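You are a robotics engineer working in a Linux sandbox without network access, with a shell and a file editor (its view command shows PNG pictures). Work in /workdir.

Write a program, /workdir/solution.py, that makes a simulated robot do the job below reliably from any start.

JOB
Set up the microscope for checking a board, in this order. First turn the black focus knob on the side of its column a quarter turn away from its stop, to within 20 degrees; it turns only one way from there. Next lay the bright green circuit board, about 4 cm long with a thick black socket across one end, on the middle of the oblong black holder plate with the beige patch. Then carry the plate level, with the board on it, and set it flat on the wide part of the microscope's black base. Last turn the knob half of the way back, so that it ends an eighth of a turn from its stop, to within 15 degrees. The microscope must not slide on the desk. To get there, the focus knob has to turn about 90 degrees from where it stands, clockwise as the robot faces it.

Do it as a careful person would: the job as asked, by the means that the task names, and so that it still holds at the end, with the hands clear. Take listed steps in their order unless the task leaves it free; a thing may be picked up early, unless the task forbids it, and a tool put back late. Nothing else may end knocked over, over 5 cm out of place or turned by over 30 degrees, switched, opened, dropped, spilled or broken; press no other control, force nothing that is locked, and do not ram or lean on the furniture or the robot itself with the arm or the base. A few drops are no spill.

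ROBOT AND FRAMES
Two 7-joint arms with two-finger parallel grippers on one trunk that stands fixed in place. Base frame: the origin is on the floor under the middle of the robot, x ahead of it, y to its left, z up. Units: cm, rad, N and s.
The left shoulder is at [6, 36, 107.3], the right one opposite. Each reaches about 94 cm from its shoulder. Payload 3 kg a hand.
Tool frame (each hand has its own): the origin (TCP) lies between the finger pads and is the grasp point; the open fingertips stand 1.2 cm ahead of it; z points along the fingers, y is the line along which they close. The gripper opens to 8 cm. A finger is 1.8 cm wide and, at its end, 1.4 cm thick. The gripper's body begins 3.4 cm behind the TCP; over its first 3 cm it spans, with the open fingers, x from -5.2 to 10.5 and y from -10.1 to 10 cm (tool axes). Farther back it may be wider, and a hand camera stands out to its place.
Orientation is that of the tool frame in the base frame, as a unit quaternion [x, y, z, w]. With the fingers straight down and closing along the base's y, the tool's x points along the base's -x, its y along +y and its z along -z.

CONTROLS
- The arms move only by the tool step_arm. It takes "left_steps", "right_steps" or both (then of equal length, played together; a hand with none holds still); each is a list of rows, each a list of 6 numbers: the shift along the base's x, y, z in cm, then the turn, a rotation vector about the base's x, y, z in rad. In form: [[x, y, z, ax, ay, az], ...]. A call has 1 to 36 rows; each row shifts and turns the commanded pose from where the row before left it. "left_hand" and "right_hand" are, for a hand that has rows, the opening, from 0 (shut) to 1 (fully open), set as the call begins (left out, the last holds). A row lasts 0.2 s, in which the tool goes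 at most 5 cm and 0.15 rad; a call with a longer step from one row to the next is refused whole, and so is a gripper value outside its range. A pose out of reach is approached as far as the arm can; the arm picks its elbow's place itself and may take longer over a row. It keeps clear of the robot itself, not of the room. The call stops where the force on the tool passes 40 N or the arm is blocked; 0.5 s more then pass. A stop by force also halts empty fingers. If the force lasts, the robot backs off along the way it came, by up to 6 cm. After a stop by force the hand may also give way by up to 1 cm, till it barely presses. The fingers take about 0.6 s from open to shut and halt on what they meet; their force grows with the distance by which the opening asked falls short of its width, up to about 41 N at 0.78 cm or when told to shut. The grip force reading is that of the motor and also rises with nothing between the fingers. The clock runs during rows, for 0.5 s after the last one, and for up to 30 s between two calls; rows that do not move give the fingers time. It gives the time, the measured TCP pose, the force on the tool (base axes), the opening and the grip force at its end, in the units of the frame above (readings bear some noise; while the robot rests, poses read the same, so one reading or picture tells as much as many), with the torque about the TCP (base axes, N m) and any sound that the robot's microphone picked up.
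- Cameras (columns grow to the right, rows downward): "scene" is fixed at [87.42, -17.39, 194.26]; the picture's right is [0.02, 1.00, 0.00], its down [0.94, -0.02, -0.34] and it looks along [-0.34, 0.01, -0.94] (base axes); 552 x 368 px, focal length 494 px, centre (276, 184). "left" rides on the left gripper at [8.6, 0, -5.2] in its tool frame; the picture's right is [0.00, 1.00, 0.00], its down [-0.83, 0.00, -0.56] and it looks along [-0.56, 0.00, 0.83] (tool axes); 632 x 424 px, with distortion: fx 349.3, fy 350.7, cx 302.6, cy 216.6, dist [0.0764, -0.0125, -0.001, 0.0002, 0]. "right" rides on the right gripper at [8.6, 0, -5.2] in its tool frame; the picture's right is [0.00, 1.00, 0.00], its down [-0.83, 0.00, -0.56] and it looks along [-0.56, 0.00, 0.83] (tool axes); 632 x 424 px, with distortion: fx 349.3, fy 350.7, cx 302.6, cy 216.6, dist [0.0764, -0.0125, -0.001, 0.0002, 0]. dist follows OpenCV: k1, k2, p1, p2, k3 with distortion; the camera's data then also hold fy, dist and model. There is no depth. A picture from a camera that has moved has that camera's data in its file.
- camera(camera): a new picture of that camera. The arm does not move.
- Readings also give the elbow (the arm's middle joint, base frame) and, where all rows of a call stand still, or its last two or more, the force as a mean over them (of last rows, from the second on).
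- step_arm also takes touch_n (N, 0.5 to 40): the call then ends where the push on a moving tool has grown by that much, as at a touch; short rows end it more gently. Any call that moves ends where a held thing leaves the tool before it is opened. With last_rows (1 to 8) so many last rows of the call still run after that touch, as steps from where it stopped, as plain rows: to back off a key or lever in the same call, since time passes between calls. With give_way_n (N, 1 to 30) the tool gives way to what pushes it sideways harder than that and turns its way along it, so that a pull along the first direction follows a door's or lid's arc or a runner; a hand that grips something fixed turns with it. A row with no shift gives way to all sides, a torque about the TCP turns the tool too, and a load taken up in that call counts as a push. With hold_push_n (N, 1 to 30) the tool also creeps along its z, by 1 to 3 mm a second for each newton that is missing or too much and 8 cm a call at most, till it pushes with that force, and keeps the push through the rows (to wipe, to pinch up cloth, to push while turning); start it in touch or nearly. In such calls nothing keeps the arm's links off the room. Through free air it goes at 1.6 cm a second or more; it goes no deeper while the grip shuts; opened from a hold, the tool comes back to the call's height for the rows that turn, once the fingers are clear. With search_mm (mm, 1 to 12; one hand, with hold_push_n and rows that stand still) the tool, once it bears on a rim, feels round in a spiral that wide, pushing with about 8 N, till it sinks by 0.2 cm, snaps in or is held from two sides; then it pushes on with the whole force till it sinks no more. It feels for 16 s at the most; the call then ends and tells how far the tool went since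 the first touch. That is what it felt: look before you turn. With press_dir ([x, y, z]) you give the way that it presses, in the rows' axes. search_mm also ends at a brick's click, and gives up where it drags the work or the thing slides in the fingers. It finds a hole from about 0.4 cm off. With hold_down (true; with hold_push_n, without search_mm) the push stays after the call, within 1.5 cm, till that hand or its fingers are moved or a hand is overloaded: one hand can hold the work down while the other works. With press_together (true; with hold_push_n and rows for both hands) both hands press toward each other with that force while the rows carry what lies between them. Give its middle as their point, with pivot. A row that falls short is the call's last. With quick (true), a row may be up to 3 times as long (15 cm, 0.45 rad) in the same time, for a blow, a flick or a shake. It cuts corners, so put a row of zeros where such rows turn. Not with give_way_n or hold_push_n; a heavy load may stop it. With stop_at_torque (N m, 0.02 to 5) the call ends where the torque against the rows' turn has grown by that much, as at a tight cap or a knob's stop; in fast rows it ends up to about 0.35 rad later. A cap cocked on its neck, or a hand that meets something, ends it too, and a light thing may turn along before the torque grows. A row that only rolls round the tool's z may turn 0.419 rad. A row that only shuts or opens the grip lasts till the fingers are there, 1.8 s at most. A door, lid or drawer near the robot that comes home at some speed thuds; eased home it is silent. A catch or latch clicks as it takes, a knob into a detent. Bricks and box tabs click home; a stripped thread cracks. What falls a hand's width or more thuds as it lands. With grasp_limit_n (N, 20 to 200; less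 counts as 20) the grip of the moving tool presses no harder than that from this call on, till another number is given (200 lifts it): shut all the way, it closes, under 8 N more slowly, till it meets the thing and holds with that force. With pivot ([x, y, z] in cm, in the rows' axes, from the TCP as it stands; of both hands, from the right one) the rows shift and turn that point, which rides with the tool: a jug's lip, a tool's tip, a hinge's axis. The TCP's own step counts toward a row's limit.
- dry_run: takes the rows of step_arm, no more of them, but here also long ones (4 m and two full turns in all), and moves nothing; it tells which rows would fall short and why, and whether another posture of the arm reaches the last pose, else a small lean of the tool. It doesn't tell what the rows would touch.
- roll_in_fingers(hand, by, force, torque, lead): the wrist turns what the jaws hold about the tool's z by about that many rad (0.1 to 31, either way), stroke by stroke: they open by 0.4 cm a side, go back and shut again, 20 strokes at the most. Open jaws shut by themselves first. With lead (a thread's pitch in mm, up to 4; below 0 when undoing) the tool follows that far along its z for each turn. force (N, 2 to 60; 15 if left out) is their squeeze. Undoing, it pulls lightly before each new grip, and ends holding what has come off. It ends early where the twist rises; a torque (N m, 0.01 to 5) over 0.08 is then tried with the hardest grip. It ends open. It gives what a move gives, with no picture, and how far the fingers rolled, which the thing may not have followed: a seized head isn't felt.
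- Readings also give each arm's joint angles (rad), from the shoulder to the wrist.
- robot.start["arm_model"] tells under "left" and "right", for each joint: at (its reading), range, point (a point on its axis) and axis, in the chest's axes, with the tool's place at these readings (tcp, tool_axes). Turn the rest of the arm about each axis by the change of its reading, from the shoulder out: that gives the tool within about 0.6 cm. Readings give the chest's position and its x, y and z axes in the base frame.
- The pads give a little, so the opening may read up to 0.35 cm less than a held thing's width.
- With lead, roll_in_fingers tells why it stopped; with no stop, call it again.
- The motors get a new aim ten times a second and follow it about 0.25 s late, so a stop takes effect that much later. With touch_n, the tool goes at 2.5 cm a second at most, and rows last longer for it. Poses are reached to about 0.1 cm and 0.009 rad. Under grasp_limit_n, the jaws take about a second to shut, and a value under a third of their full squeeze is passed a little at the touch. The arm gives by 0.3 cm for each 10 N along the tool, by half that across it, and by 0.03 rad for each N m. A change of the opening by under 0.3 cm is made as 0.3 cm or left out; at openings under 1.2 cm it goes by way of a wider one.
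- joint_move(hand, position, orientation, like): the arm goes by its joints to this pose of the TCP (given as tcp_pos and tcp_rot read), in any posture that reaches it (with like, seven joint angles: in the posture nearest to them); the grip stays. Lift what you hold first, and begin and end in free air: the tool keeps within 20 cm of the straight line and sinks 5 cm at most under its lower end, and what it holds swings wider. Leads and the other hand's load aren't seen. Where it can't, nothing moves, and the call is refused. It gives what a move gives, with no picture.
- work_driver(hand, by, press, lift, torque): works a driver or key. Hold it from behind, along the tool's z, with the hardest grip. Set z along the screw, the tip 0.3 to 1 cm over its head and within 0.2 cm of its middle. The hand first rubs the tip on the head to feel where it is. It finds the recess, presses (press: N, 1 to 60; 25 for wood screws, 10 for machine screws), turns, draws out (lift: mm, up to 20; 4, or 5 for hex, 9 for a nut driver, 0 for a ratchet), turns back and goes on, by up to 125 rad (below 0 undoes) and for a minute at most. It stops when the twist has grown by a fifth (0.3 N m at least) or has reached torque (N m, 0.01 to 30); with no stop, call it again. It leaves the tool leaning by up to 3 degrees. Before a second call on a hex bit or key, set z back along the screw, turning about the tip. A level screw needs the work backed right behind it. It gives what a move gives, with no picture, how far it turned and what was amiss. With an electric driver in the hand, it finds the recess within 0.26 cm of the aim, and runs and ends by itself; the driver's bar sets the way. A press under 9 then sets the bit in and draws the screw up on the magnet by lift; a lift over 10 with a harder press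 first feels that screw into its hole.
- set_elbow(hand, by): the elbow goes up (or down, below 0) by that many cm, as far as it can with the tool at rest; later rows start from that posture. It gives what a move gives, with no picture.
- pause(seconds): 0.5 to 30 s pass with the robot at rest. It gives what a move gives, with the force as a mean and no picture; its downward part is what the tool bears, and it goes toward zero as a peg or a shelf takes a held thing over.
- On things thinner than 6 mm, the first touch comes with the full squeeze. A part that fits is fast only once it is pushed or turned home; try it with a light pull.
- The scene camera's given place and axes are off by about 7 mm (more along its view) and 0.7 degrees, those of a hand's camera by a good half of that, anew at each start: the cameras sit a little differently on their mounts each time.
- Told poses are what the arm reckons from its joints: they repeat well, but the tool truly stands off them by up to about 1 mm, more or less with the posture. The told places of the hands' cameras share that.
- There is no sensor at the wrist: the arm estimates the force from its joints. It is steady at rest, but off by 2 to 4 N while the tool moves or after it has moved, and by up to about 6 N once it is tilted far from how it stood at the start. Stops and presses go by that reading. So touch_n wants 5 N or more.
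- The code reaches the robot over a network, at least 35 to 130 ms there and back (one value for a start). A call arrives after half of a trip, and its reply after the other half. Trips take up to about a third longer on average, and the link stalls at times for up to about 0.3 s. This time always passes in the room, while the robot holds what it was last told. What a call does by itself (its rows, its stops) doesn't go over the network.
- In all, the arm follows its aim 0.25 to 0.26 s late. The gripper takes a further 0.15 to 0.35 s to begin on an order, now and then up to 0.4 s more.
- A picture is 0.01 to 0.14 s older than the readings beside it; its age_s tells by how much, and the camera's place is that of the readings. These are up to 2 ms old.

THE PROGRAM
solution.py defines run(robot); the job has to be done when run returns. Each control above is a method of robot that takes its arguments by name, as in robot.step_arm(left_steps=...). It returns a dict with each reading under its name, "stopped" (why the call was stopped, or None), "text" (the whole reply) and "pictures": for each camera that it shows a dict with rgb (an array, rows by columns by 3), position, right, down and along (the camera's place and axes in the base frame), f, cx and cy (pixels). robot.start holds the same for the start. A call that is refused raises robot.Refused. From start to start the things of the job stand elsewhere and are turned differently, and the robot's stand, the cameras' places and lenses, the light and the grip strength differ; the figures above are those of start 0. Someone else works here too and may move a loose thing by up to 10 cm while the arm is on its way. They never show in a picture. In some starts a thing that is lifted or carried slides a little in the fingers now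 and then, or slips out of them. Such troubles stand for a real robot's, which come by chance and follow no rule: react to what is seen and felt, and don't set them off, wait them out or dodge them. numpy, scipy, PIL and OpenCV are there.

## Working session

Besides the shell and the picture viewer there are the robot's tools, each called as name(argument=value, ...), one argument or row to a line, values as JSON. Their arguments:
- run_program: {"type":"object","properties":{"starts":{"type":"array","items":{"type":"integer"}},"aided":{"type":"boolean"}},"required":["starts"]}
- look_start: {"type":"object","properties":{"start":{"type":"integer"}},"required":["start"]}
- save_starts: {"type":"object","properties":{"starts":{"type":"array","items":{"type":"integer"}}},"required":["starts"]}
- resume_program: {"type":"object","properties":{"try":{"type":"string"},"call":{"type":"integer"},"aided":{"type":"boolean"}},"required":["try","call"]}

Start 0 reads:
time: 0.0
left_tcp_pos: [54.88, 8.22, 129.55]
left_tcp_rot: [0.0, 1.0, 0.0, 0.0]
left_contact_force: [0.0, 0.0, 0.0]
left_moment: [0.0, 0.0, 0.0]
left_grip_width: 8.01
left_grasp_force: 0.0
left_joint angles: [0.466, 0.056, 0.052, 1.421, -0.003, 1.665, 0.518]
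left_elbow: [14.69, 31.1, 138.38]
right_tcp_pos: [48.43, -35.66, 125.49]
right_tcp_rot: [0.0, 1.0, 0.0, 0.0]
right_contact_force: [0.0, 0.0, 0.0]
right_moment: [0.0, 0.0, 0.0]
right_grip_width: 8.01
right_grasp_force: 0.1
right_joint angles: [0.072, -0.412, -0.051, 2.025, -0.019, 1.529, 0.026]
right_elbow: [0.91, -36.78, 139.59]
chest position: [-0.01, 0.0, 107.31]
chest axes: [[1.0, 0.0, 0.0], [0.0, 1.0, 0.0], [0.0, 0.0, 1.0]]
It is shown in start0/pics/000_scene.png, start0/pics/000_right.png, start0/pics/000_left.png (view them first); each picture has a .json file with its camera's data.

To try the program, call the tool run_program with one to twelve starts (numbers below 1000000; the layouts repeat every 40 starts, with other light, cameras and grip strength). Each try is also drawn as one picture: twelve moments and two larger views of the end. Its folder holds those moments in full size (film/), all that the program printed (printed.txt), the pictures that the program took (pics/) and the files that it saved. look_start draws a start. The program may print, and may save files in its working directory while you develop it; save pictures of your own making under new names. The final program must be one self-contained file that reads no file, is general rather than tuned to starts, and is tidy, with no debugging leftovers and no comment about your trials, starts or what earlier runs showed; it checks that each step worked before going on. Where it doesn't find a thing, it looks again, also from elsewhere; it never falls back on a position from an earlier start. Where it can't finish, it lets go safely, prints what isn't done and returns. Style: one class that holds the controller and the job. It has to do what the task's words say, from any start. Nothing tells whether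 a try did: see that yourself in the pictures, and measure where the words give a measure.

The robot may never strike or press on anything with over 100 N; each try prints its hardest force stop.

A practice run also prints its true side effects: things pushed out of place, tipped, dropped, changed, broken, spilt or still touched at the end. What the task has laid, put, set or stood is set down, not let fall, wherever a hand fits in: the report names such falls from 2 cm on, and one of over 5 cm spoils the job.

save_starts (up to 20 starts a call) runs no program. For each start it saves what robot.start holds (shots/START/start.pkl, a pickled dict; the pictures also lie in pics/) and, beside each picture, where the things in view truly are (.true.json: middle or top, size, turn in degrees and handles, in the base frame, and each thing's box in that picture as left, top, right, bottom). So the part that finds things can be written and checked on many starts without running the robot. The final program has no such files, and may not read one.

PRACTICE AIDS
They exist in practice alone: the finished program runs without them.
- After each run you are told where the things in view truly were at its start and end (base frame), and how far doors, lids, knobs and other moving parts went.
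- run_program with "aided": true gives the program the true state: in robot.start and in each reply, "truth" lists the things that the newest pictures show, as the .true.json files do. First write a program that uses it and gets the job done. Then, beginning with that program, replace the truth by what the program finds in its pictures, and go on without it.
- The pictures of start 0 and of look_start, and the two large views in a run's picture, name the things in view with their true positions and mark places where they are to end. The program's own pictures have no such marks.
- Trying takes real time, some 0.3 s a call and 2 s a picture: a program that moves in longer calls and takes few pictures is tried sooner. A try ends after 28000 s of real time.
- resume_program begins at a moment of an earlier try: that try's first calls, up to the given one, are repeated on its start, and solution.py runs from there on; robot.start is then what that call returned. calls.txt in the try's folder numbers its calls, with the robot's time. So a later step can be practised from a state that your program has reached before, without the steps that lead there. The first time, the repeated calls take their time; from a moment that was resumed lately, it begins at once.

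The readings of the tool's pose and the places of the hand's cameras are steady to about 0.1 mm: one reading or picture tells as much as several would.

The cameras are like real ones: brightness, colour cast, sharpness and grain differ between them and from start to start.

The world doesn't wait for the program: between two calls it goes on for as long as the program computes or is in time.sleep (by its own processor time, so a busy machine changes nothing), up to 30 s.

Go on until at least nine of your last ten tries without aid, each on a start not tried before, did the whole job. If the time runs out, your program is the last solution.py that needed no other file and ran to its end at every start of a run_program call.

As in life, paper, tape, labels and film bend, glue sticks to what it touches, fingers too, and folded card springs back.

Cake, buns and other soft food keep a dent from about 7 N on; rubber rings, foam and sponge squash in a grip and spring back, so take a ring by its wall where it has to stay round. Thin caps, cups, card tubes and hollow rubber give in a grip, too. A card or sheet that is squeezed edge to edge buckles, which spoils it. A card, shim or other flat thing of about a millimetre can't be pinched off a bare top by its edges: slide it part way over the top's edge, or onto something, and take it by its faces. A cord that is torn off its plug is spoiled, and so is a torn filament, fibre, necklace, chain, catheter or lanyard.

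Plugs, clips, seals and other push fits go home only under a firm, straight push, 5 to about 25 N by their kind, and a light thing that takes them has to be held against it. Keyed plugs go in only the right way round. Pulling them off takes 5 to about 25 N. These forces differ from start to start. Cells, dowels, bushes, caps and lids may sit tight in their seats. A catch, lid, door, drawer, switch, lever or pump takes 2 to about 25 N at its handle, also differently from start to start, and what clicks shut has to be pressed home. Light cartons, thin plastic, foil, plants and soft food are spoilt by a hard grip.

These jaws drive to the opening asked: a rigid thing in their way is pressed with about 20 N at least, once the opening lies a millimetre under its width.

```bash
cd /workdir && ls -laR . | head -50 && cat start0/pics/*.json; python3 -c "import cv2, scipy, numpy; print(cv2.__version__, scipy.__version__, numpy.__version__)"; nproc; free -g
```

```text
.:
total 16
drwxr-xr-x  4 agent agent 4096 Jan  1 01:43 .
drwxr-xr-x 22 root  root  4096 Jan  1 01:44 ..
drwxr-xr-x  2 agent agent 4096 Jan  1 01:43 pics
drwxr-xr-x  3 agent agent 4096 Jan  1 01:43 start0

./pics:
total 8
drwxr-xr-x 2 agent agent 4096 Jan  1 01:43 .
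drwxr-xr-x 4 agent agent 4096 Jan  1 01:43 ..

./start0:
total 12
drwxr-xr-x 3 agent agent 4096 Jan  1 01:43 .
drwxr-xr-x 4 agent agent 4096 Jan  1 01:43 ..
drwxr-xr-x 2 agent agent 4096 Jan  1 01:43 pics

./start0/pics:
total 968
drwxr-xr-x 2 agent agent   4096 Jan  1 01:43 .
drwxr-xr-x 3 agent agent   4096 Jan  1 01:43 ..
-rw-r--r-- 1 agent agent    270 Jan  1  1970 000_left.json
-rw-r--r-- 1 agent agent 332919 Jan  1  1970 000_left.png
-rw-r--r-- 1 agent agent    270 Jan  1  1970 000_right.json
-rw-r--r-- 1 agent agent 339716 Jan  1  1970 000_right.png
-rw-r--r-- 1 agent agent    195 Jan  1  1970 000_scene.json
-rw-r--r-- 1 agent agent 291290 Jan  1  1970 000_scene.png
{"position": [46.32, 8.26, 134.69], "right": [-0.0003, 1.0, 0.0003], "down": [0.8274, 0.0001, 0.5617], "along": [0.5617, 0.0005, -0.8274], "f": 349.3, "cx": 302.6, "cy": 216.6, "fy": 350.7, "dist": [0.0764, -0.0125, -0.001, 0.0002, 0], "model": "radial", "age_s": 0.026}{"position": [39.88, -35.75, 130.63], "right": [-0.0011, 1.0, 0.0004], "down": [0.8273, 0.0007, 0.5617], "along": [0.5617, 0.001, -0.8273], "f": 349.3, "cx": 302.6, "cy": 216.6, "fy": 350.7, "dist": [0.0764, -0.0125, -0.001, 0.0002, 0], "model": "radial", "age_s": 0.03}{"position": [87.42, -17.39, 194.26], "right": [0.0192, 0.9998, 0.0], "down": [0.9396, -0.018, -0.3417], "along": [-0.3416, 0.0065, -0.9398], "f": 494.1, "cx": 276.0, "cy": 184.0, "age_s": 0.102}4.12.0 1.16.1 2.3.5
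2
               total        used        free      shared  buff/cache   available
Mem:               3           0           3           0           0           3
Swap:              0           0           0
```

View /workdir/start0/pics/000_scene.png

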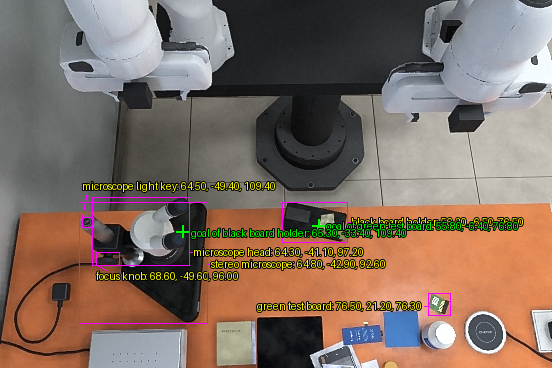

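View /workdir/start0/pics/000_right.png

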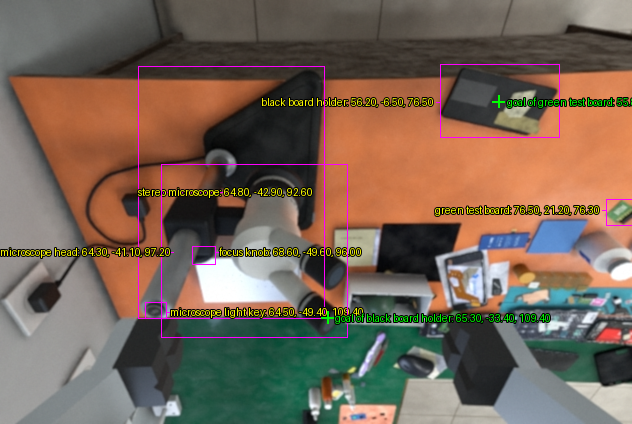

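View /workdir/start0/pics/000_left.png

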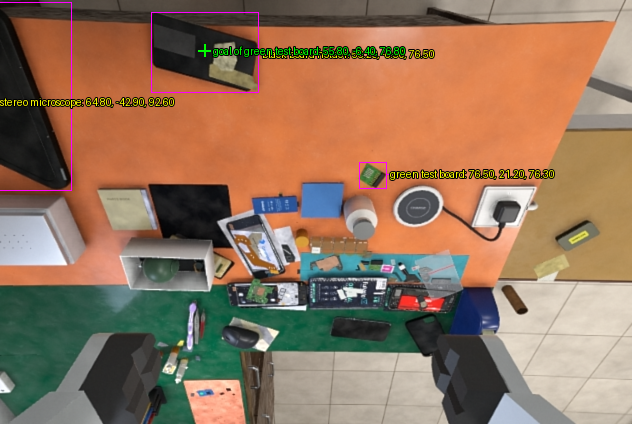

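save_starts(
  starts=[0,1,2,3,4,5,6,7,8,9,10,11,12,13,14,15,16,17,18,19],
)

```text
shots/0: start.pkl, pics/000_scene.true.json, pics/000_right.true.json, pics/000_left.true.json
shots/1: start.pkl, pics/000_scene.true.json, pics/000_right.true.json, pics/000_left.true.json
shots/2: start.pkl, pics/000_scene.true.json, pics/000_right.true.json, pics/000_left.true.json
shots/3: start.pkl, pics/000_scene.true.json, pics/000_right.true.json, pics/000_left.true.json
shots/4: start.pkl, pics/000_scene.true.json, pics/000_right.true.json, pics/000_left.true.json
shots/5: start.pkl, pics/000_scene.true.json, pics/000_right.true.json, pics/000_left.true.json
shots/6: start.pkl, pics/000_scene.true.json, pics/000_right.true.json, pics/000_left.true.json
shots/7: start.pkl, pics/000_scene.true.json, pics/000_right.true.json, pics/000_left.true.json
shots/8: start.pkl, pics/000_scene.true.json, pics/000_right.true.json, pics/000_left.true.json
shots/9: start.pkl, pics/000_scene.true.json, pics/000_right.true.json, pics/000_left.true.json
shots/10: start.pkl, pics/000_scene.true.json, pics/000_right.true.json, pics/000_left.true.json
shots/11: start.pkl, pics/000_scene.true.json, pics/000_right.true.json, pics/000_left.true.json
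shots/12: start.pkl, pics/000_scene.true.json, pics/000_right.true.json, pics/000_left.true.json
shots/13: start.pkl, pics/000_scene.true.json, pics/000_right.true.json, pics/000_left.true.json
shots/14: start.pkl, pics/000_scene.true.json, pics/000_right.true.json, pics/000_left.true.json
shots/15: start.pkl, pics/000_scene.true.json, pics/000_right.true.json, pics/000_left.true.json
shots/16: start.pkl, pics/000_scene.true.json, pics/000_right.true.json, pics/000_left.true.json
shots/17: start.pkl, pics/000_scene.true.json, pics/000_right.true.json, pics/000_left.true.json
shots/18: start.pkl, pics/000_scene.true.json, pics/000_right.true.json, pics/000_left.true.json
shots/19: start.pkl, pics/000_scene.true.json, pics/000_right.true.json, pics/000_left.true.json
```

look_start(
  start=1,
)

```text
time: 0.0
left_tcp_pos: [56.98, 25.92, 122.94]
left_tcp_rot: [0.001, 1.0, 0.001, 0.0]
left_contact_force: [0.0, 0.0, 0.0]
left_moment: [0.0, 0.0, 0.0]
left_grip_width: 8.0
left_grasp_force: 0.1
left_joint angles: [0.087, -0.131, 0.099, 1.812, 0.012, 1.461, 0.183]
left_elbow: [9.9, 34.79, 139.7]
right_tcp_pos: [45.6, -16.58, 132.13]
right_tcp_rot: [0.0, 1.0, 0.0, 0.0]
right_contact_force: [0.0, 0.0, 0.0]
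right_moment: [0.0, 0.0, 0.0]
right_grip_width: 8.0
right_grasp_force: 0.1
right_joint angles: [0.241, -0.316, 0.168, 1.758, 0.052, 1.696, 0.407]
right_elbow: [3.68, -35.21, 139.9]
chest position: [0.0, 0.01, 107.3]
chest axes: [[1.0, 0.0, 0.0], [0.0, 1.0, 0.0], [0.0, 0.0, 1.0]]
pictures: runs/002_start1/pics/000_scene.png, runs/002_start1/pics/000_right.png, runs/002_start1/pics/000_left.png
```

save_starts(
  starts=[20,21,22,23,24,25,26,27,28,29,30,31,32,33,34,35,36,37,38,39],
)

```text
shots/20: start.pkl, pics/000_scene.true.json, pics/000_right.true.json, pics/000_left.true.json
shots/21: start.pkl, pics/000_scene.true.json, pics/000_right.true.json, pics/000_left.true.json
shots/22: start.pkl, pics/000_scene.true.json, pics/000_right.true.json, pics/000_left.true.json
shots/23: start.pkl, pics/000_scene.true.json, pics/000_right.true.json, pics/000_left.true.json
shots/24: start.pkl, pics/000_scene.true.json, pics/000_right.true.json, pics/000_left.true.json
shots/25: start.pkl, pics/000_scene.true.json, pics/000_right.true.json, pics/000_left.true.json
shots/26: start.pkl, pics/000_scene.true.json, pics/000_right.true.json, pics/000_left.true.json
shots/27: start.pkl, pics/000_scene.true.json, pics/000_right.true.json, pics/000_left.true.json
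shots/28: start.pkl, pics/000_scene.true.json, pics/000_right.true.json, pics/000_left.true.json
shots/29: start.pkl, pics/000_scene.true.json, pics/000_right.true.json, pics/000_left.true.json
shots/30: start.pkl, pics/000_scene.true.json, pics/000_right.true.json, pics/000_left.true.json
shots/31: start.pkl, pics/000_scene.true.json, pics/000_right.true.json, pics/000_left.true.json
shots/32: start.pkl, pics/000_scene.true.json, pics/000_right.true.json, pics/000_left.true.json
shots/33: start.pkl, pics/000_scene.true.json, pics/000_right.true.json, pics/000_left.true.json
shots/34: start.pkl, pics/000_scene.true.json, pics/000_right.true.json, pics/000_left.true.json
shots/35: start.pkl, pics/000_scene.true.json, pics/000_right.true.json, pics/000_left.true.json
shots/36: start.pkl, pics/000_scene.true.json, pics/000_right.true.json, pics/000_left.true.json
shots/37: start.pkl, pics/000_scene.true.json, pics/000_right.true.json, pics/000_left.true.json
shots/38: start.pkl, pics/000_scene.true.json, pics/000_right.true.json, pics/000_left.true.json
shots/39: start.pkl, pics/000_scene.true.json, pics/000_right.true.json, pics/000_left.true.json
```

```bash
cd /workdir && ls -R shots/0 runs; cat shots/0/pics/000_scene.true.json; echo; cat shots/0/pics/000_right.true.json; python3 -c "
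import pickle
d=pickle.load(open('shots/0/start.pkl','rb'))
for k,v in d.items():
    if k=='pictures':
        for c,p in v.items(): print(c,{a:(b if a!='rgb' else b.shape) for a,b in p.items()})
    else: print(k,repr(v))
"
```

```text
runs:
002_start1

runs/002_start1:
pics

runs/002_start1/pics:
000_left.json
000_left.png
000_right.json
000_right.png
000_scene.json
000_scene.png

shots/0:
pics
start.pkl

shots/0/pics:
000_left.json
000_left.png
000_left.true.json
000_right.json
000_right.png
000_right.true.json
000_scene.json
000_scene.png
000_scene.true.json
{"time_s": 0.0, "things": [{"name": "focus knob", "centre": [68.6, -49.6, 96.0], "handles": [[68.9, -49.6, 96.0]], "moves": "turns", "axis": [1.0, -0.05, 0.0], "pivot": [67.1, -49.5, 96.0], "now": -0.0, "shut_open": [0.0, 300.0], "box": [96, 252, 119, 265]}, {"name": "green test board", "centre": [76.5, 21.2, 76.3], "size": [4.3, 3.8, 0.7], "yaw": 62.0, "tilt": 0, "foot_top_z": [76.0, 76.7], "box": [428, 293, 450, 315]}, {"name": "board holder", "top": [55.8, -6.4, 76.8], "size": [12.0, 5.6], "yaw": 77.0}, {"name": "black board holder", "centre": [56.2, -6.5, 76.5], "size": [15.0, 7.2, 1.0], "yaw": 77.0, "tilt": 0, "foot_top_z": [76.0, 77.0], "box": [282, 202, 347, 242]}, {"name": "stereo microscope", "centre": [64.8, -42.9, 92.6], "size": [19.0, 28.5, 33.3], "yaw": 87.0, "tilt": 0, "foot_top_z": [76.0, 109.3], "box": [79, 202, 207, 323]}, {"name": "microscope light key", "centre": [64.5, -49.4, 109.4], "handles": [[64.5, -49.4, 109.5]], "moves": "slides", "axis": [0.0, 0.0, -1.0], "now": -0.0, "shut_open": [0.0, 0.2], "box": [82, 217, 92, 227]}, {"name": "microscope head", "centre": [64.3, -41.1, 97.2], "moves": "slides", "axis": [0.0, 0.0, 1.0], "now": -0.0, "shut_open": [0.0, 5.0], "box": [92, 197, 189, 265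]}]}
{"time_s": 0.0, "things": [{"name": "focus knob", "centre": [68.6, -49.6, 96.0], "handles": [[68.9, -49.6, 96.0]], "moves": "turns", "axis": [1.0, -0.05, 0.0], "pivot": [67.1, -49.5, 96.0], "now": -0.0, "shut_open": [0.0, 300.0], "box": [192, 246, 215, 264]}, {"name": "green test board", "centre": [76.5, 21.2, 76.3], "size": [4.3, 3.8, 0.7], "yaw": 62.0, "tilt": 0, "foot_top_z": [76.0, 76.7], "box": [606, 199, 637, 225]}, {"name": "board holder", "top": [55.8, -6.4, 76.8], "size": [12.0, 5.6], "yaw": 77.0}, {"name": "black board holder", "centre": [56.2, -6.5, 76.5], "size": [15.0, 7.2, 1.0], "yaw": 77.0, "tilt": 0, "foot_top_z": [76.0, 77.0], "box": [440, 64, 559, 137]}, {"name": "stereo microscope", "centre": [64.8, -42.9, 92.6], "size": [19.0, 28.5, 33.3], "yaw": 87.0, "tilt": 0, "foot_top_z": [76.0, 109.3], "box": [138, 66, 324, 318]}, {"name": "microscope light key", "centre": [64.5, -49.4, 109.4], "handles": [[64.5, -49.4, 109.5]], "moves": "slides", "axis": [0.0, 0.0, -1.0], "now": -0.0, "shut_open": [0.0, 0.2], "box": [145, 302, 166, 318]}, {"name": "microscope head", "centre": [64.3, -41.1, 97.2], "moves": "slides", "axis": [0.0, 0.0, 1.0], "now": -0.0, "shut_open": [0.0, 5.0], "box": [161, 164, 347, 337]}]}stopped None
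text 'time: 0.0\nleft_tcp_pos: [54.88, 8.22, 129.55]\nleft_tcp_rot: [0.0, 1.0, 0.0, 0.0]\nleft_contact_force: [0.0, 0.0, 0.0]\nleft_moment: [0.0, 0.0, 0.0]\nleft_grip_width: 8.01\nleft_grasp_force: 0.0\nleft_joint angles: [0.466, 0.056, 0.052, 1.421, -0.003, 1.665, 0.518]\nleft_elbow: [14.69, 31.1, 138.38]\nright_tcp_pos: [48.43, -35.66, 125.49]\nright_tcp_rot: [0.0, 1.0, 0.0, 0.0]\nright_contact_force: [0.0, 0.0, 0.0]\nright_moment: [0.0, 0.0, 0.0]\nright_grip_width: 8.01\nright_grasp_force: 0.1\nright_joint angles: [0.072, -0.412, -0.051, 2.025, -0.019, 1.529, 0.026]\nright_elbow: [0.91, -36.78, 139.59]\nchest position: [-0.01, 0.0, 107.31]\nchest axes: [[1.0, 0.0, 0.0], [0.0, 1.0, 0.0], [0.0, 0.0, 1.0]]'
time 0.0
left_tcp_pos [54.88, 8.22, 129.55]
left_tcp_rot [0.0, 1.0, 0.0, 0.0]
left_contact_force [0.0, 0.0, 0.0]
left_moment [0.0, 0.0, 0.0]
left_grip_width 8.01
left_grasp_force 0.0
left_joint angles [0.466, 0.056, 0.052, 1.421, -0.003, 1.665, 0.518]
left_elbow [14.69, 31.1, 138.38]
right_tcp_pos [48.43, -35.66, 125.49]
right_tcp_rot [0.0, 1.0, 0.0, 0.0]
right_contact_force [0.0, 0.0, 0.0]
right_moment [0.0, 0.0, 0.0]
right_grip_width 8.01
right_grasp_force 0.1
right_joint angles [0.072, -0.412, -0.051, 2.025, -0.019, 1.529, 0.026]
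right_elbow [0.91, -36.78, 139.59]
chest position [-0.01, 0.0, 107.31]
chest axes [[1.0, 0.0, 0.0], [0.0, 1.0, 0.0], [0.0, 0.0, 1.0]]
scene {'position': array([ 87.42, -17.39, 194.26]), 'right': array([0.0192, 0.9998, 0.    ]), 'down': array([ 0.9396, -0.018 , -0.3417]), 'along': array([-0.3416,  0.0065, -0.9398]), 'f': 494.1, 'cx': 276.0, 'cy': 184.0, 'age_s': 0.102, 'rgb': (368, 552, 3)}
right {'position': array([ 39.88, -35.75, 130.63]), 'right': array([-1.1e-03,  1.0e+00,  4.0e-04]), 'down': array([8.273e-01, 7.000e-04, 5.617e-01]), 'along': array([ 0.5617,  0.001 , -0.8273]), 'f': 349.3, 'cx': 302.6, 'cy': 216.6, 'fy': 350.7, 'dist': array([ 0.0764, -0.0125, -0.001 ,  0.0002,  0.    ]), 'model': 'radial', 'age_s': 0.03, 'rgb': (424, 632, 3)}
left {'position': array([ 46.32,   8.26, 134.69]), 'right': array([-3.e-04,  1.e+00,  3.e-04]), 'down': array([8.274e-01, 1.000e-04, 5.617e-01]), 'along': array([ 5.617e-01,  5.000e-04, -8.274e-01]), 'f': 349.3, 'cx': 302.6, 'cy': 216.6, 'fy': 350.7, 'dist': array([ 0.0764, -0.0125, -0.001 ,  0.0002,  0.    ]), 'model': 'radial', 'age_s': 0.026, 'rgb': (424, 632, 3)}
arm_model {'left': {'at': [0.46635, 0.05498, 0.05323, 1.42122, -0.00297, 1.66522, 0.51889], 'range': [[-2.86234, 2.86234], [-1.72788, 1.72788], [-2.86234, 2.86234], [0.10472, 3.03687], [-2.86234, 2.86234], [-0.57596, 3.12414], [-3.64774, 2.07694]], 'point': [[6.0, 36.0, 0.0], [6.0, 36.0, 0.0], [7.55, 35.22, 31.55], [14.7, 31.13, 31.1], [47.23, 12.57, 42.94], [47.23, 12.57, 42.94], [54.87, 8.21, 32.25]], 'axis': [[0.0, 0.0, -1.0], [0.4496, 0.8932, 0.0], [-0.0491, 0.0247, -0.9985], [0.4964, 0.8681, -0.0029], [-0.8644, 0.4939, -0.0946], [0.4961, 0.8683, 0.0001], [-0.0003, 0.0, 1.0]], 'slides': [False, False, False, False, False, False, False], 'tcp': [54.88, 8.21, 22.25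], 'tool_axes': [[-1.0, 0.0002, -0.0003], [0.0002, 1.0, 0.0], [0.0003, 0.0, -1.0]]}, 'right': {'at': [0.07191, -0.41225, -0.05009, 2.02441, -0.02007, 1.52891, 0.02635], 'range': [[-2.86234, 2.86234], [-1.72788, 1.72788], [-2.86234, 2.86234], [0.10472, 3.03687], [-2.86234, 2.86234], [-0.57596, 3.12414], [-3.64774, 2.07694]], 'point': [[6.0, -36.0, 0.0], [6.0, -36.0, 0.0], [-6.63, -36.91, 28.95], [0.93, -36.78, 32.25], [39.63, -35.91, 38.89], [39.63, -35.91, 38.89], [48.43, -35.67, 28.19]], 'axis': [[0.0, 0.0, 1.0], [-0.0719, 0.9974, 0.0], [-0.3997, -0.0288, 0.9162], [-0.026, 0.9995, 0.0201], [0.9988, 0.0268, -0.0417], [-0.0268, 0.9996, 0.0001], [0.0002, 0.0001, -1.0]], 'slides': [False, False, False, False, False, False, False], 'tcp': [48.43, -35.67, 18.19], 'tool_axes': [[-1.0, -0.0005, -0.0002], [-0.0005, 1.0, 0.0001], [0.0002, 0.0001, -1.0]]}}
```

```bash
cd /workdir && cat > tab.py <<'E'
import json,pickle
for s in range(40):
    T={}
    for c in ('scene','left','right'):
        for t in json.load(open(f'shots/{s}/pics/000_{c}.true.json'))['things']:
            T.setdefault(t['name'],t)
    k=T.get('focus knob',{}); b=T.get('green test board',{}); h=T.get('black board holder',{}); m=T.get('stereo microscope',{})
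    print(s,'K',k.get('centre'),k.get('axis'),k.get('shut_open'),'B',b.get('centre'),b.get('yaw'),b.get('size'),'H',h.get('centre'),h.get('yaw'),h.get('size'),'M',m.get('centre'),m.get('yaw'),m.get('size'), [n for n in T if n not in ('focus knob','green test board','black board holder','stereo microscope','board holder','microscope head','microscope light key')])
E
python3 tab.py
python3 - <<'E'
import pickle,cv2,numpy as np
for g in range(4):
    ims=[]
    for s in range(g*10,g*10+10):
        d=pickle.load(open(f'shots/{s}/start.pkl','rb'))
        im=d['pictures']['scene']['rgb'][...,::-1].copy()
        cv2.putText(im,str(s),(5,25),0,0.9,(0,255,255),2)
        ims.append(im)
    ims+= [np.zeros_like(ims[0])]*2
    cv2.imwrite(f'pics/sc{g}.png',np.vstack([np.hstack(ims[i*3:i*3+3]) for i in range(4)]))
E
```

```text
0 K [68.6, -49.6, 96.0] [1.0, -0.05, 0.0] [0.0, 300.0] B [76.5, 21.2, 76.3] 62.0 [4.3, 3.8, 0.7] H [56.2, -6.5, 76.5] 77.0 [15.0, 7.2, 1.0] M [64.8, -42.9, 92.6] 87.0 [19.0, 28.5, 33.3] []
1 K [80.9, -17.4, 96.0] [0.0, 1.0, 0.0] [0.0, 300.0] B [68.8, 26.4, 76.3] -159.0 [4.3, 3.8, 0.7] H [66.4, 14.9, 76.5] 149.0 [15.0, 7.2, 1.0] M [74.4, -21.6, 92.6] 180.0 [19.0, 28.5, 33.3] []
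2 K [91.6, -15.9, 96.0] [-0.6, 0.8, 0.0] [0.0, 300.0] B [44.6, 14.6, 76.3] 109.0 [4.3, 3.8, 0.7] H [77.4, -1.3, 76.5] -146.0 [15.0, 7.2, 1.0] M [88.9, -23.1, 92.6] -143.0 [19.0, 28.5, 33.3] []
3 K [73.6, -16.1, 96.0] [0.22, 0.98, 0.0] [0.0, 300.0] B [60.5, 23.8, 76.3] 177.0 [4.3, 3.8, 0.7] H [71.7, 15.3, 76.5] 130.0 [15.0, 7.2, 1.0] M [66.4, -18.7, 92.6] 167.0 [19.0, 28.5, 33.3] []
4 K [57.1, 42.3, 96.0] [-0.64, 0.76, 0.0] [0.0, 300.0] B [16.6, 64.5, 76.3] 74.0 [4.3, 3.8, 0.7] H [30.5, 57.6, 76.5] 161.0 [15.0, 7.2, 1.0] M [54.7, 35.0, 92.6] -140.0 [19.0, 28.5, 33.3] []
5 K [59.7, -24.6, 96.0] [0.01, -1.0, 0.0] [0.0, 300.0] B [59.7, 46.3, 76.3] -48.0 [4.3, 3.8, 0.7] H [69.1, 12.1, 76.5] -52.0 [15.0, 7.2, 1.0] M [66.1, -20.4, 92.6] 1.0 [19.0, 28.5, 33.3] []
6 K [55.9, -17.4, 96.0] [0.0, 1.0, 0.0] [0.0, 300.0] B [35.4, 23.3, 76.3] -156.0 [4.3, 3.8, 0.7] H [42.8, 0.8, 76.5] 179.0 [15.0, 7.2, 1.0] M [49.4, -21.6, 92.6] 180.0 [19.0, 28.5, 33.3] []
7 K [54.1, 31.8, 96.0] [0.92, -0.4, 0.0] [0.0, 300.0] B [26.5, 73.5, 76.3] -57.0 [4.3, 3.8, 0.7] H [37.8, 61.5, 76.5] 78.0 [15.0, 7.2, 1.0] M [52.9, 39.4, 92.6] 67.0 [19.0, 28.5, 33.3] []
8 K [58.5, 34.4, 96.0] [0.82, -0.57, 0.0] [0.0, 300.0] B [37.5, 75.7, 76.3] 2.0 [4.3, 3.8, 0.7] H [38.0, 59.2, 76.5] 70.0 [15.0, 7.2, 1.0] M [58.8, 42.0, 92.6] 55.0 [19.0, 28.5, 33.3] []
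9 K [65.0, -24.1, 96.0] [-0.25, -0.97, 0.0] [0.0, 300.0] B [73.3, 40.0, 76.3] 67.0 [4.3, 3.8, 0.7] H [68.6, 17.1, 76.5] 101.0 [15.0, 7.2, 1.0] M [72.3, -21.7, 92.6] -15.0 [19.0, 28.5, 33.3] []
10 K [80.9, -12.4, 96.0] [0.0, 1.0, 0.0] [0.0, 300.0] B [79.9, 14.7, 76.3] -122.0 [4.3, 3.8, 0.7] H [67.3, 11.7, 76.5] 131.0 [15.0, 7.2, 1.0] M [74.4, -16.5, 92.6] -180.0 [19.0, 28.5, 33.3] []
11 K [42.6, -23.4, 96.0] [0.02, -1.0, 0.0] [0.0, 300.0] B [44.1, 20.4, 76.3] -115.0 [4.3, 3.8, 0.7] H [46.8, 29.0, 76.5] 175.0 [15.0, 7.2, 1.0] M [49.0, -19.1, 92.6] 1.0 [19.0, 28.5, 33.3] []
12 K [76.2, -11.6, 96.0] [0.07, 1.0, 0.0] [0.0, 300.0] B [72.4, 22.5, 76.3] 39.0 [4.3, 3.8, 0.7] H [79.1, 10.2, 76.5] 84.0 [15.0, 7.2, 1.0] M [69.4, -15.2, 92.6] 176.0 [19.0, 28.5, 33.3] []
13 K [94.3, -8.1, 96.0] [-0.71, 0.71, 0.0] [0.0, 300.0] B [47.3, 9.5, 76.3] 70.0 [4.3, 3.8, 0.7] H [62.3, 16.6, 76.5] -58.0 [15.0, 7.2, 1.0] M [92.6, -15.6, 92.6] -135.0 [19.0, 28.5, 33.3] ['alcohol pump dish']
14 K [80.9, -12.4, 96.0] [0.0, 1.0, 0.0] [0.0, 300.0] B [76.3, 33.1, 76.3] 117.0 [4.3, 3.8, 0.7] H [74.8, 12.2, 76.5] 44.0 [15.0, 7.2, 1.0] M [74.4, -16.6, 92.6] 180.0 [19.0, 28.5, 33.3] []
15 K [73.0, -15.1, 96.0] [-0.32, 0.95, 0.0] [0.0, 300.0] B [77.1, 34.5, 76.3] -74.0 [4.3, 3.8, 0.7] H [66.0, 8.0, 76.5] -101.0 [15.0, 7.2, 1.0] M [68.1, -21.1, 92.6] -161.0 [19.0, 28.5, 33.3] []
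16 K [80.9, -12.4, 96.0] [0.0, 1.0, 0.0] [0.0, 300.0] B [71.2, 42.5, 76.3] 46.0 [4.3, 3.8, 0.7] H [65.9, 23.3, 76.5] -99.0 [15.0, 7.2, 1.0] M [74.4, -16.6, 92.6] 180.0 [19.0, 28.5, 33.3] []
17 K [82.3, -3.5, 96.0] [-0.14, 0.99, 0.0] [0.0, 300.0] B [77.3, 14.6, 76.3] 19.0 [4.3, 3.8, 0.7] H [69.0, 17.8, 76.5] 89.0 [15.0, 7.2, 1.0] M [76.4, -8.5, 92.6] -172.0 [19.0, 28.5, 33.3] []
18 K [80.9, -17.4, 96.0] [0.0, 1.0, 0.0] [0.0, 300.0] B [71.5, 21.5, 76.3] 92.0 [4.3, 3.8, 0.7] H [64.8, 4.2, 76.5] -147.0 [15.0, 7.2, 1.0] M [74.4, -21.5, 92.6] -180.0 [19.0, 28.5, 33.3] []
19 K [90.5, 4.6, 96.0] [-0.8, 0.6, 0.0] [0.0, 300.0] B [62.7, 25.5, 76.3] 82.0 [4.3, 3.8, 0.7] H [69.8, 20.0, 76.5] -128.0 [15.0, 7.2, 1.0] M [89.9, -3.1, 92.6] -127.0 [19.0, 28.5, 33.3] []
20 K [60.4, 41.8, 96.0] [-0.62, 0.79, 0.0] [0.0, 300.0] B [31.2, 55.5, 76.3] -28.0 [4.3, 3.8, 0.7] H [43.6, 56.4, 76.5] 43.0 [15.0, 7.2, 1.0] M [57.9, 34.5, 92.6] -142.0 [19.0, 28.5, 33.3] []
21 K [70.9, -22.4, 96.0] [0.0, 1.0, 0.0] [0.0, 300.0] B [50.9, 22.2, 76.3] 136.0 [4.3, 3.8, 0.7] H [57.5, 6.4, 76.5] 36.0 [15.0, 7.2, 1.0] M [64.4, -26.5, 92.6] -180.0 [19.0, 28.5, 33.3] []
22 K [73.1, -18.8, 96.5] [-0.95, 0.33, 0.0] [0.0, 300.0] B [65.3, 24.3, 76.3] 174.0 [4.3, 3.8, 0.7] H [69.7, 10.2, 76.5] -33.0 [15.0, 7.2, 1.0] M [74.9, -26.2, 92.9] -109.0 [19.0, 28.5, 33.3] []
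23 K [94.3, -8.1, 96.0] [-0.71, 0.71, 0.0] [0.0, 300.0] B [52.0, 12.9, 76.3] 154.0 [4.3, 3.8, 0.7] H [58.5, 1.8, 76.5] -24.0 [15.0, 7.2, 1.0] M [92.6, -15.6, 92.6] -135.0 [19.0, 28.5, 33.3] []
24 K [74.0, -19.9, 96.0] [0.1, 0.99, 0.0] [0.0, 300.0] B [72.5, 41.0, 76.3] 73.0 [4.3, 3.8, 0.7] H [65.8, 0.8, 76.5] 150.0 [15.0, 7.2, 1.0] M [67.1, -23.3, 92.6] 174.0 [19.0, 28.5, 33.3] []
25 K [70.0, -17.2, 96.0] [0.31, 0.95, 0.0] [0.0, 300.0] B [62.6, 42.2, 76.3] -103.0 [4.3, 3.8, 0.7] H [56.1, 16.7, 76.5] -95.0 [15.0, 7.2, 1.0] M [62.5, -19.1, 92.6] 162.0 [19.0, 28.5, 33.3] []
26 K [47.1, -30.4, 96.0] [-0.2, -0.98, 0.0] [0.0, 300.0] B [49.7, 41.3, 76.3] -176.0 [4.3, 3.8, 0.7] H [50.8, 9.2, 76.5] 148.0 [15.0, 7.2, 1.0] M [54.3, -27.7, 92.6] -12.0 [19.0, 28.5, 33.3] ['alcohol pump dish']
27 K [68.8, -10.5, 96.0] [-0.16, 0.99, 0.0] [0.0, 300.0] B [55.8, 26.0, 76.3] -146.0 [4.3, 3.8, 0.7] H [58.2, 13.4, 76.5] -166.0 [15.0, 7.2, 1.0] M [63.0, -15.6, 92.6] -171.0 [19.0, 28.5, 33.3] []
28 K [60.9, -22.4, 96.0] [0.0, 1.0, 0.0] [0.0, 300.0] B [57.3, 24.0, 76.3] 156.0 [4.3, 3.8, 0.7] H [55.3, 11.4, 76.5] -60.0 [15.0, 7.2, 1.0] M [54.4, -26.6, 92.6] 180.0 [19.0, 28.5, 33.3] []
29 K [94.3, -15.2, 96.0] [-0.71, 0.71, 0.0] [0.0, 300.0] B [51.3, 19.9, 76.3] -166.0 [4.3, 3.8, 0.7] H [64.2, 2.7, 76.5] 28.0 [15.0, 7.2, 1.0] M [92.6, -22.7, 92.6] -135.0 [19.0, 28.5, 33.3] ['alcohol pump dish']
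30 K [80.9, -12.4, 96.0] [0.0, 1.0, 0.0] [0.0, 300.0] B [63.4, 16.5, 76.3] 156.0 [4.3, 3.8, 0.7] H [73.5, 6.7, 76.5] 6.0 [15.0, 7.2, 1.0] M [74.4, -16.5, 92.6] -180.0 [19.0, 28.5, 33.3] []
31 K [69.6, 44.9, 96.0] [-0.71, 0.71, 0.0] [0.0, 300.0] B [33.0, 64.7, 76.3] -108.0 [4.3, 3.8, 0.7] H [41.4, 50.1, 76.5] 49.0 [15.0, 7.2, 1.0] M [67.9, 37.4, 92.6] -135.0 [19.0, 28.5, 33.3] []
32 K [72.7, -19.4, 96.0] [-0.27, 0.96, 0.0] [0.0, 300.0] B [67.8, 31.5, 76.3] -171.0 [4.3, 3.8, 0.7] H [75.3, 7.3, 76.5] -127.0 [15.0, 7.2, 1.0] M [67.6, -25.1, 92.6] -164.0 [19.0, 28.5, 33.3] []
33 K [69.4, -27.5, 96.0] [-0.15, 0.99, 0.0] [0.0, 300.0] B [64.3, 38.2, 76.3] 146.0 [4.3, 3.8, 0.7] H [68.9, 18.3, 76.5] 173.0 [15.0, 7.2, 1.0] M [63.6, -32.6, 92.6] -171.0 [19.0, 28.5, 33.3] []
34 K [46.1, -21.5, 96.0] [-0.16, 0.99, 0.0] [0.0, 300.0] B [45.8, 35.2, 76.3] 180.0 [4.3, 3.8, 0.7] H [40.6, 10.6, 76.5] -93.0 [15.0, 7.2, 1.0] M [40.4, -26.6, 92.6] -171.0 [19.0, 28.5, 33.3] []
35 K [82.6, -10.8, 96.0] [-0.04, 1.0, 0.0] [0.0, 300.0] B [73.6, 38.4, 76.3] -107.0 [4.3, 3.8, 0.7] H [70.8, 14.4, 76.5] 94.0 [15.0, 7.2, 1.0] M [76.3, -15.2, 92.6] -178.0 [19.0, 28.5, 33.3] []
36 K [83.3, -17.0, 96.0] [0.05, 1.0, 0.0] [0.0, 300.0] B [72.2, 46.1, 76.3] 47.0 [4.3, 3.8, 0.7] H [73.6, 10.4, 76.5] -48.0 [15.0, 7.2, 1.0] M [76.6, -20.8, 92.6] 177.0 [19.0, 28.5, 33.3] []
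37 K [77.4, -13.7, 96.0] [0.02, 1.0, 0.0] [0.0, 300.0] B [62.5, 42.5, 76.3] -91.0 [4.3, 3.8, 0.7] H [63.8, 26.2, 76.5] 177.0 [15.0, 7.2, 1.0] M [70.8, -17.7, 92.6] 179.0 [19.0, 28.5, 33.3] []
38 K [65.9, -17.4, 96.0] [0.0, 1.0, 0.0] [0.0, 300.0] B [46.1, 2.5, 76.3] 89.0 [4.3, 3.8, 0.7] H [53.9, 16.8, 76.5] -5.0 [15.0, 7.2, 1.0] M [59.4, -21.5, 92.6] -180.0 [19.0, 28.5, 33.3] []
39 K [75.9, -17.4, 96.0] [0.0, 1.0, 0.0] [0.0, 300.0] B [73.0, 22.4, 76.3] 84.0 [4.3, 3.8, 0.7] H [56.2, 12.2, 76.5] 79.0 [15.0, 7.2, 1.0] M [69.4, -21.5, 92.6] -180.0 [19.0, 28.5, 33.3] []
```

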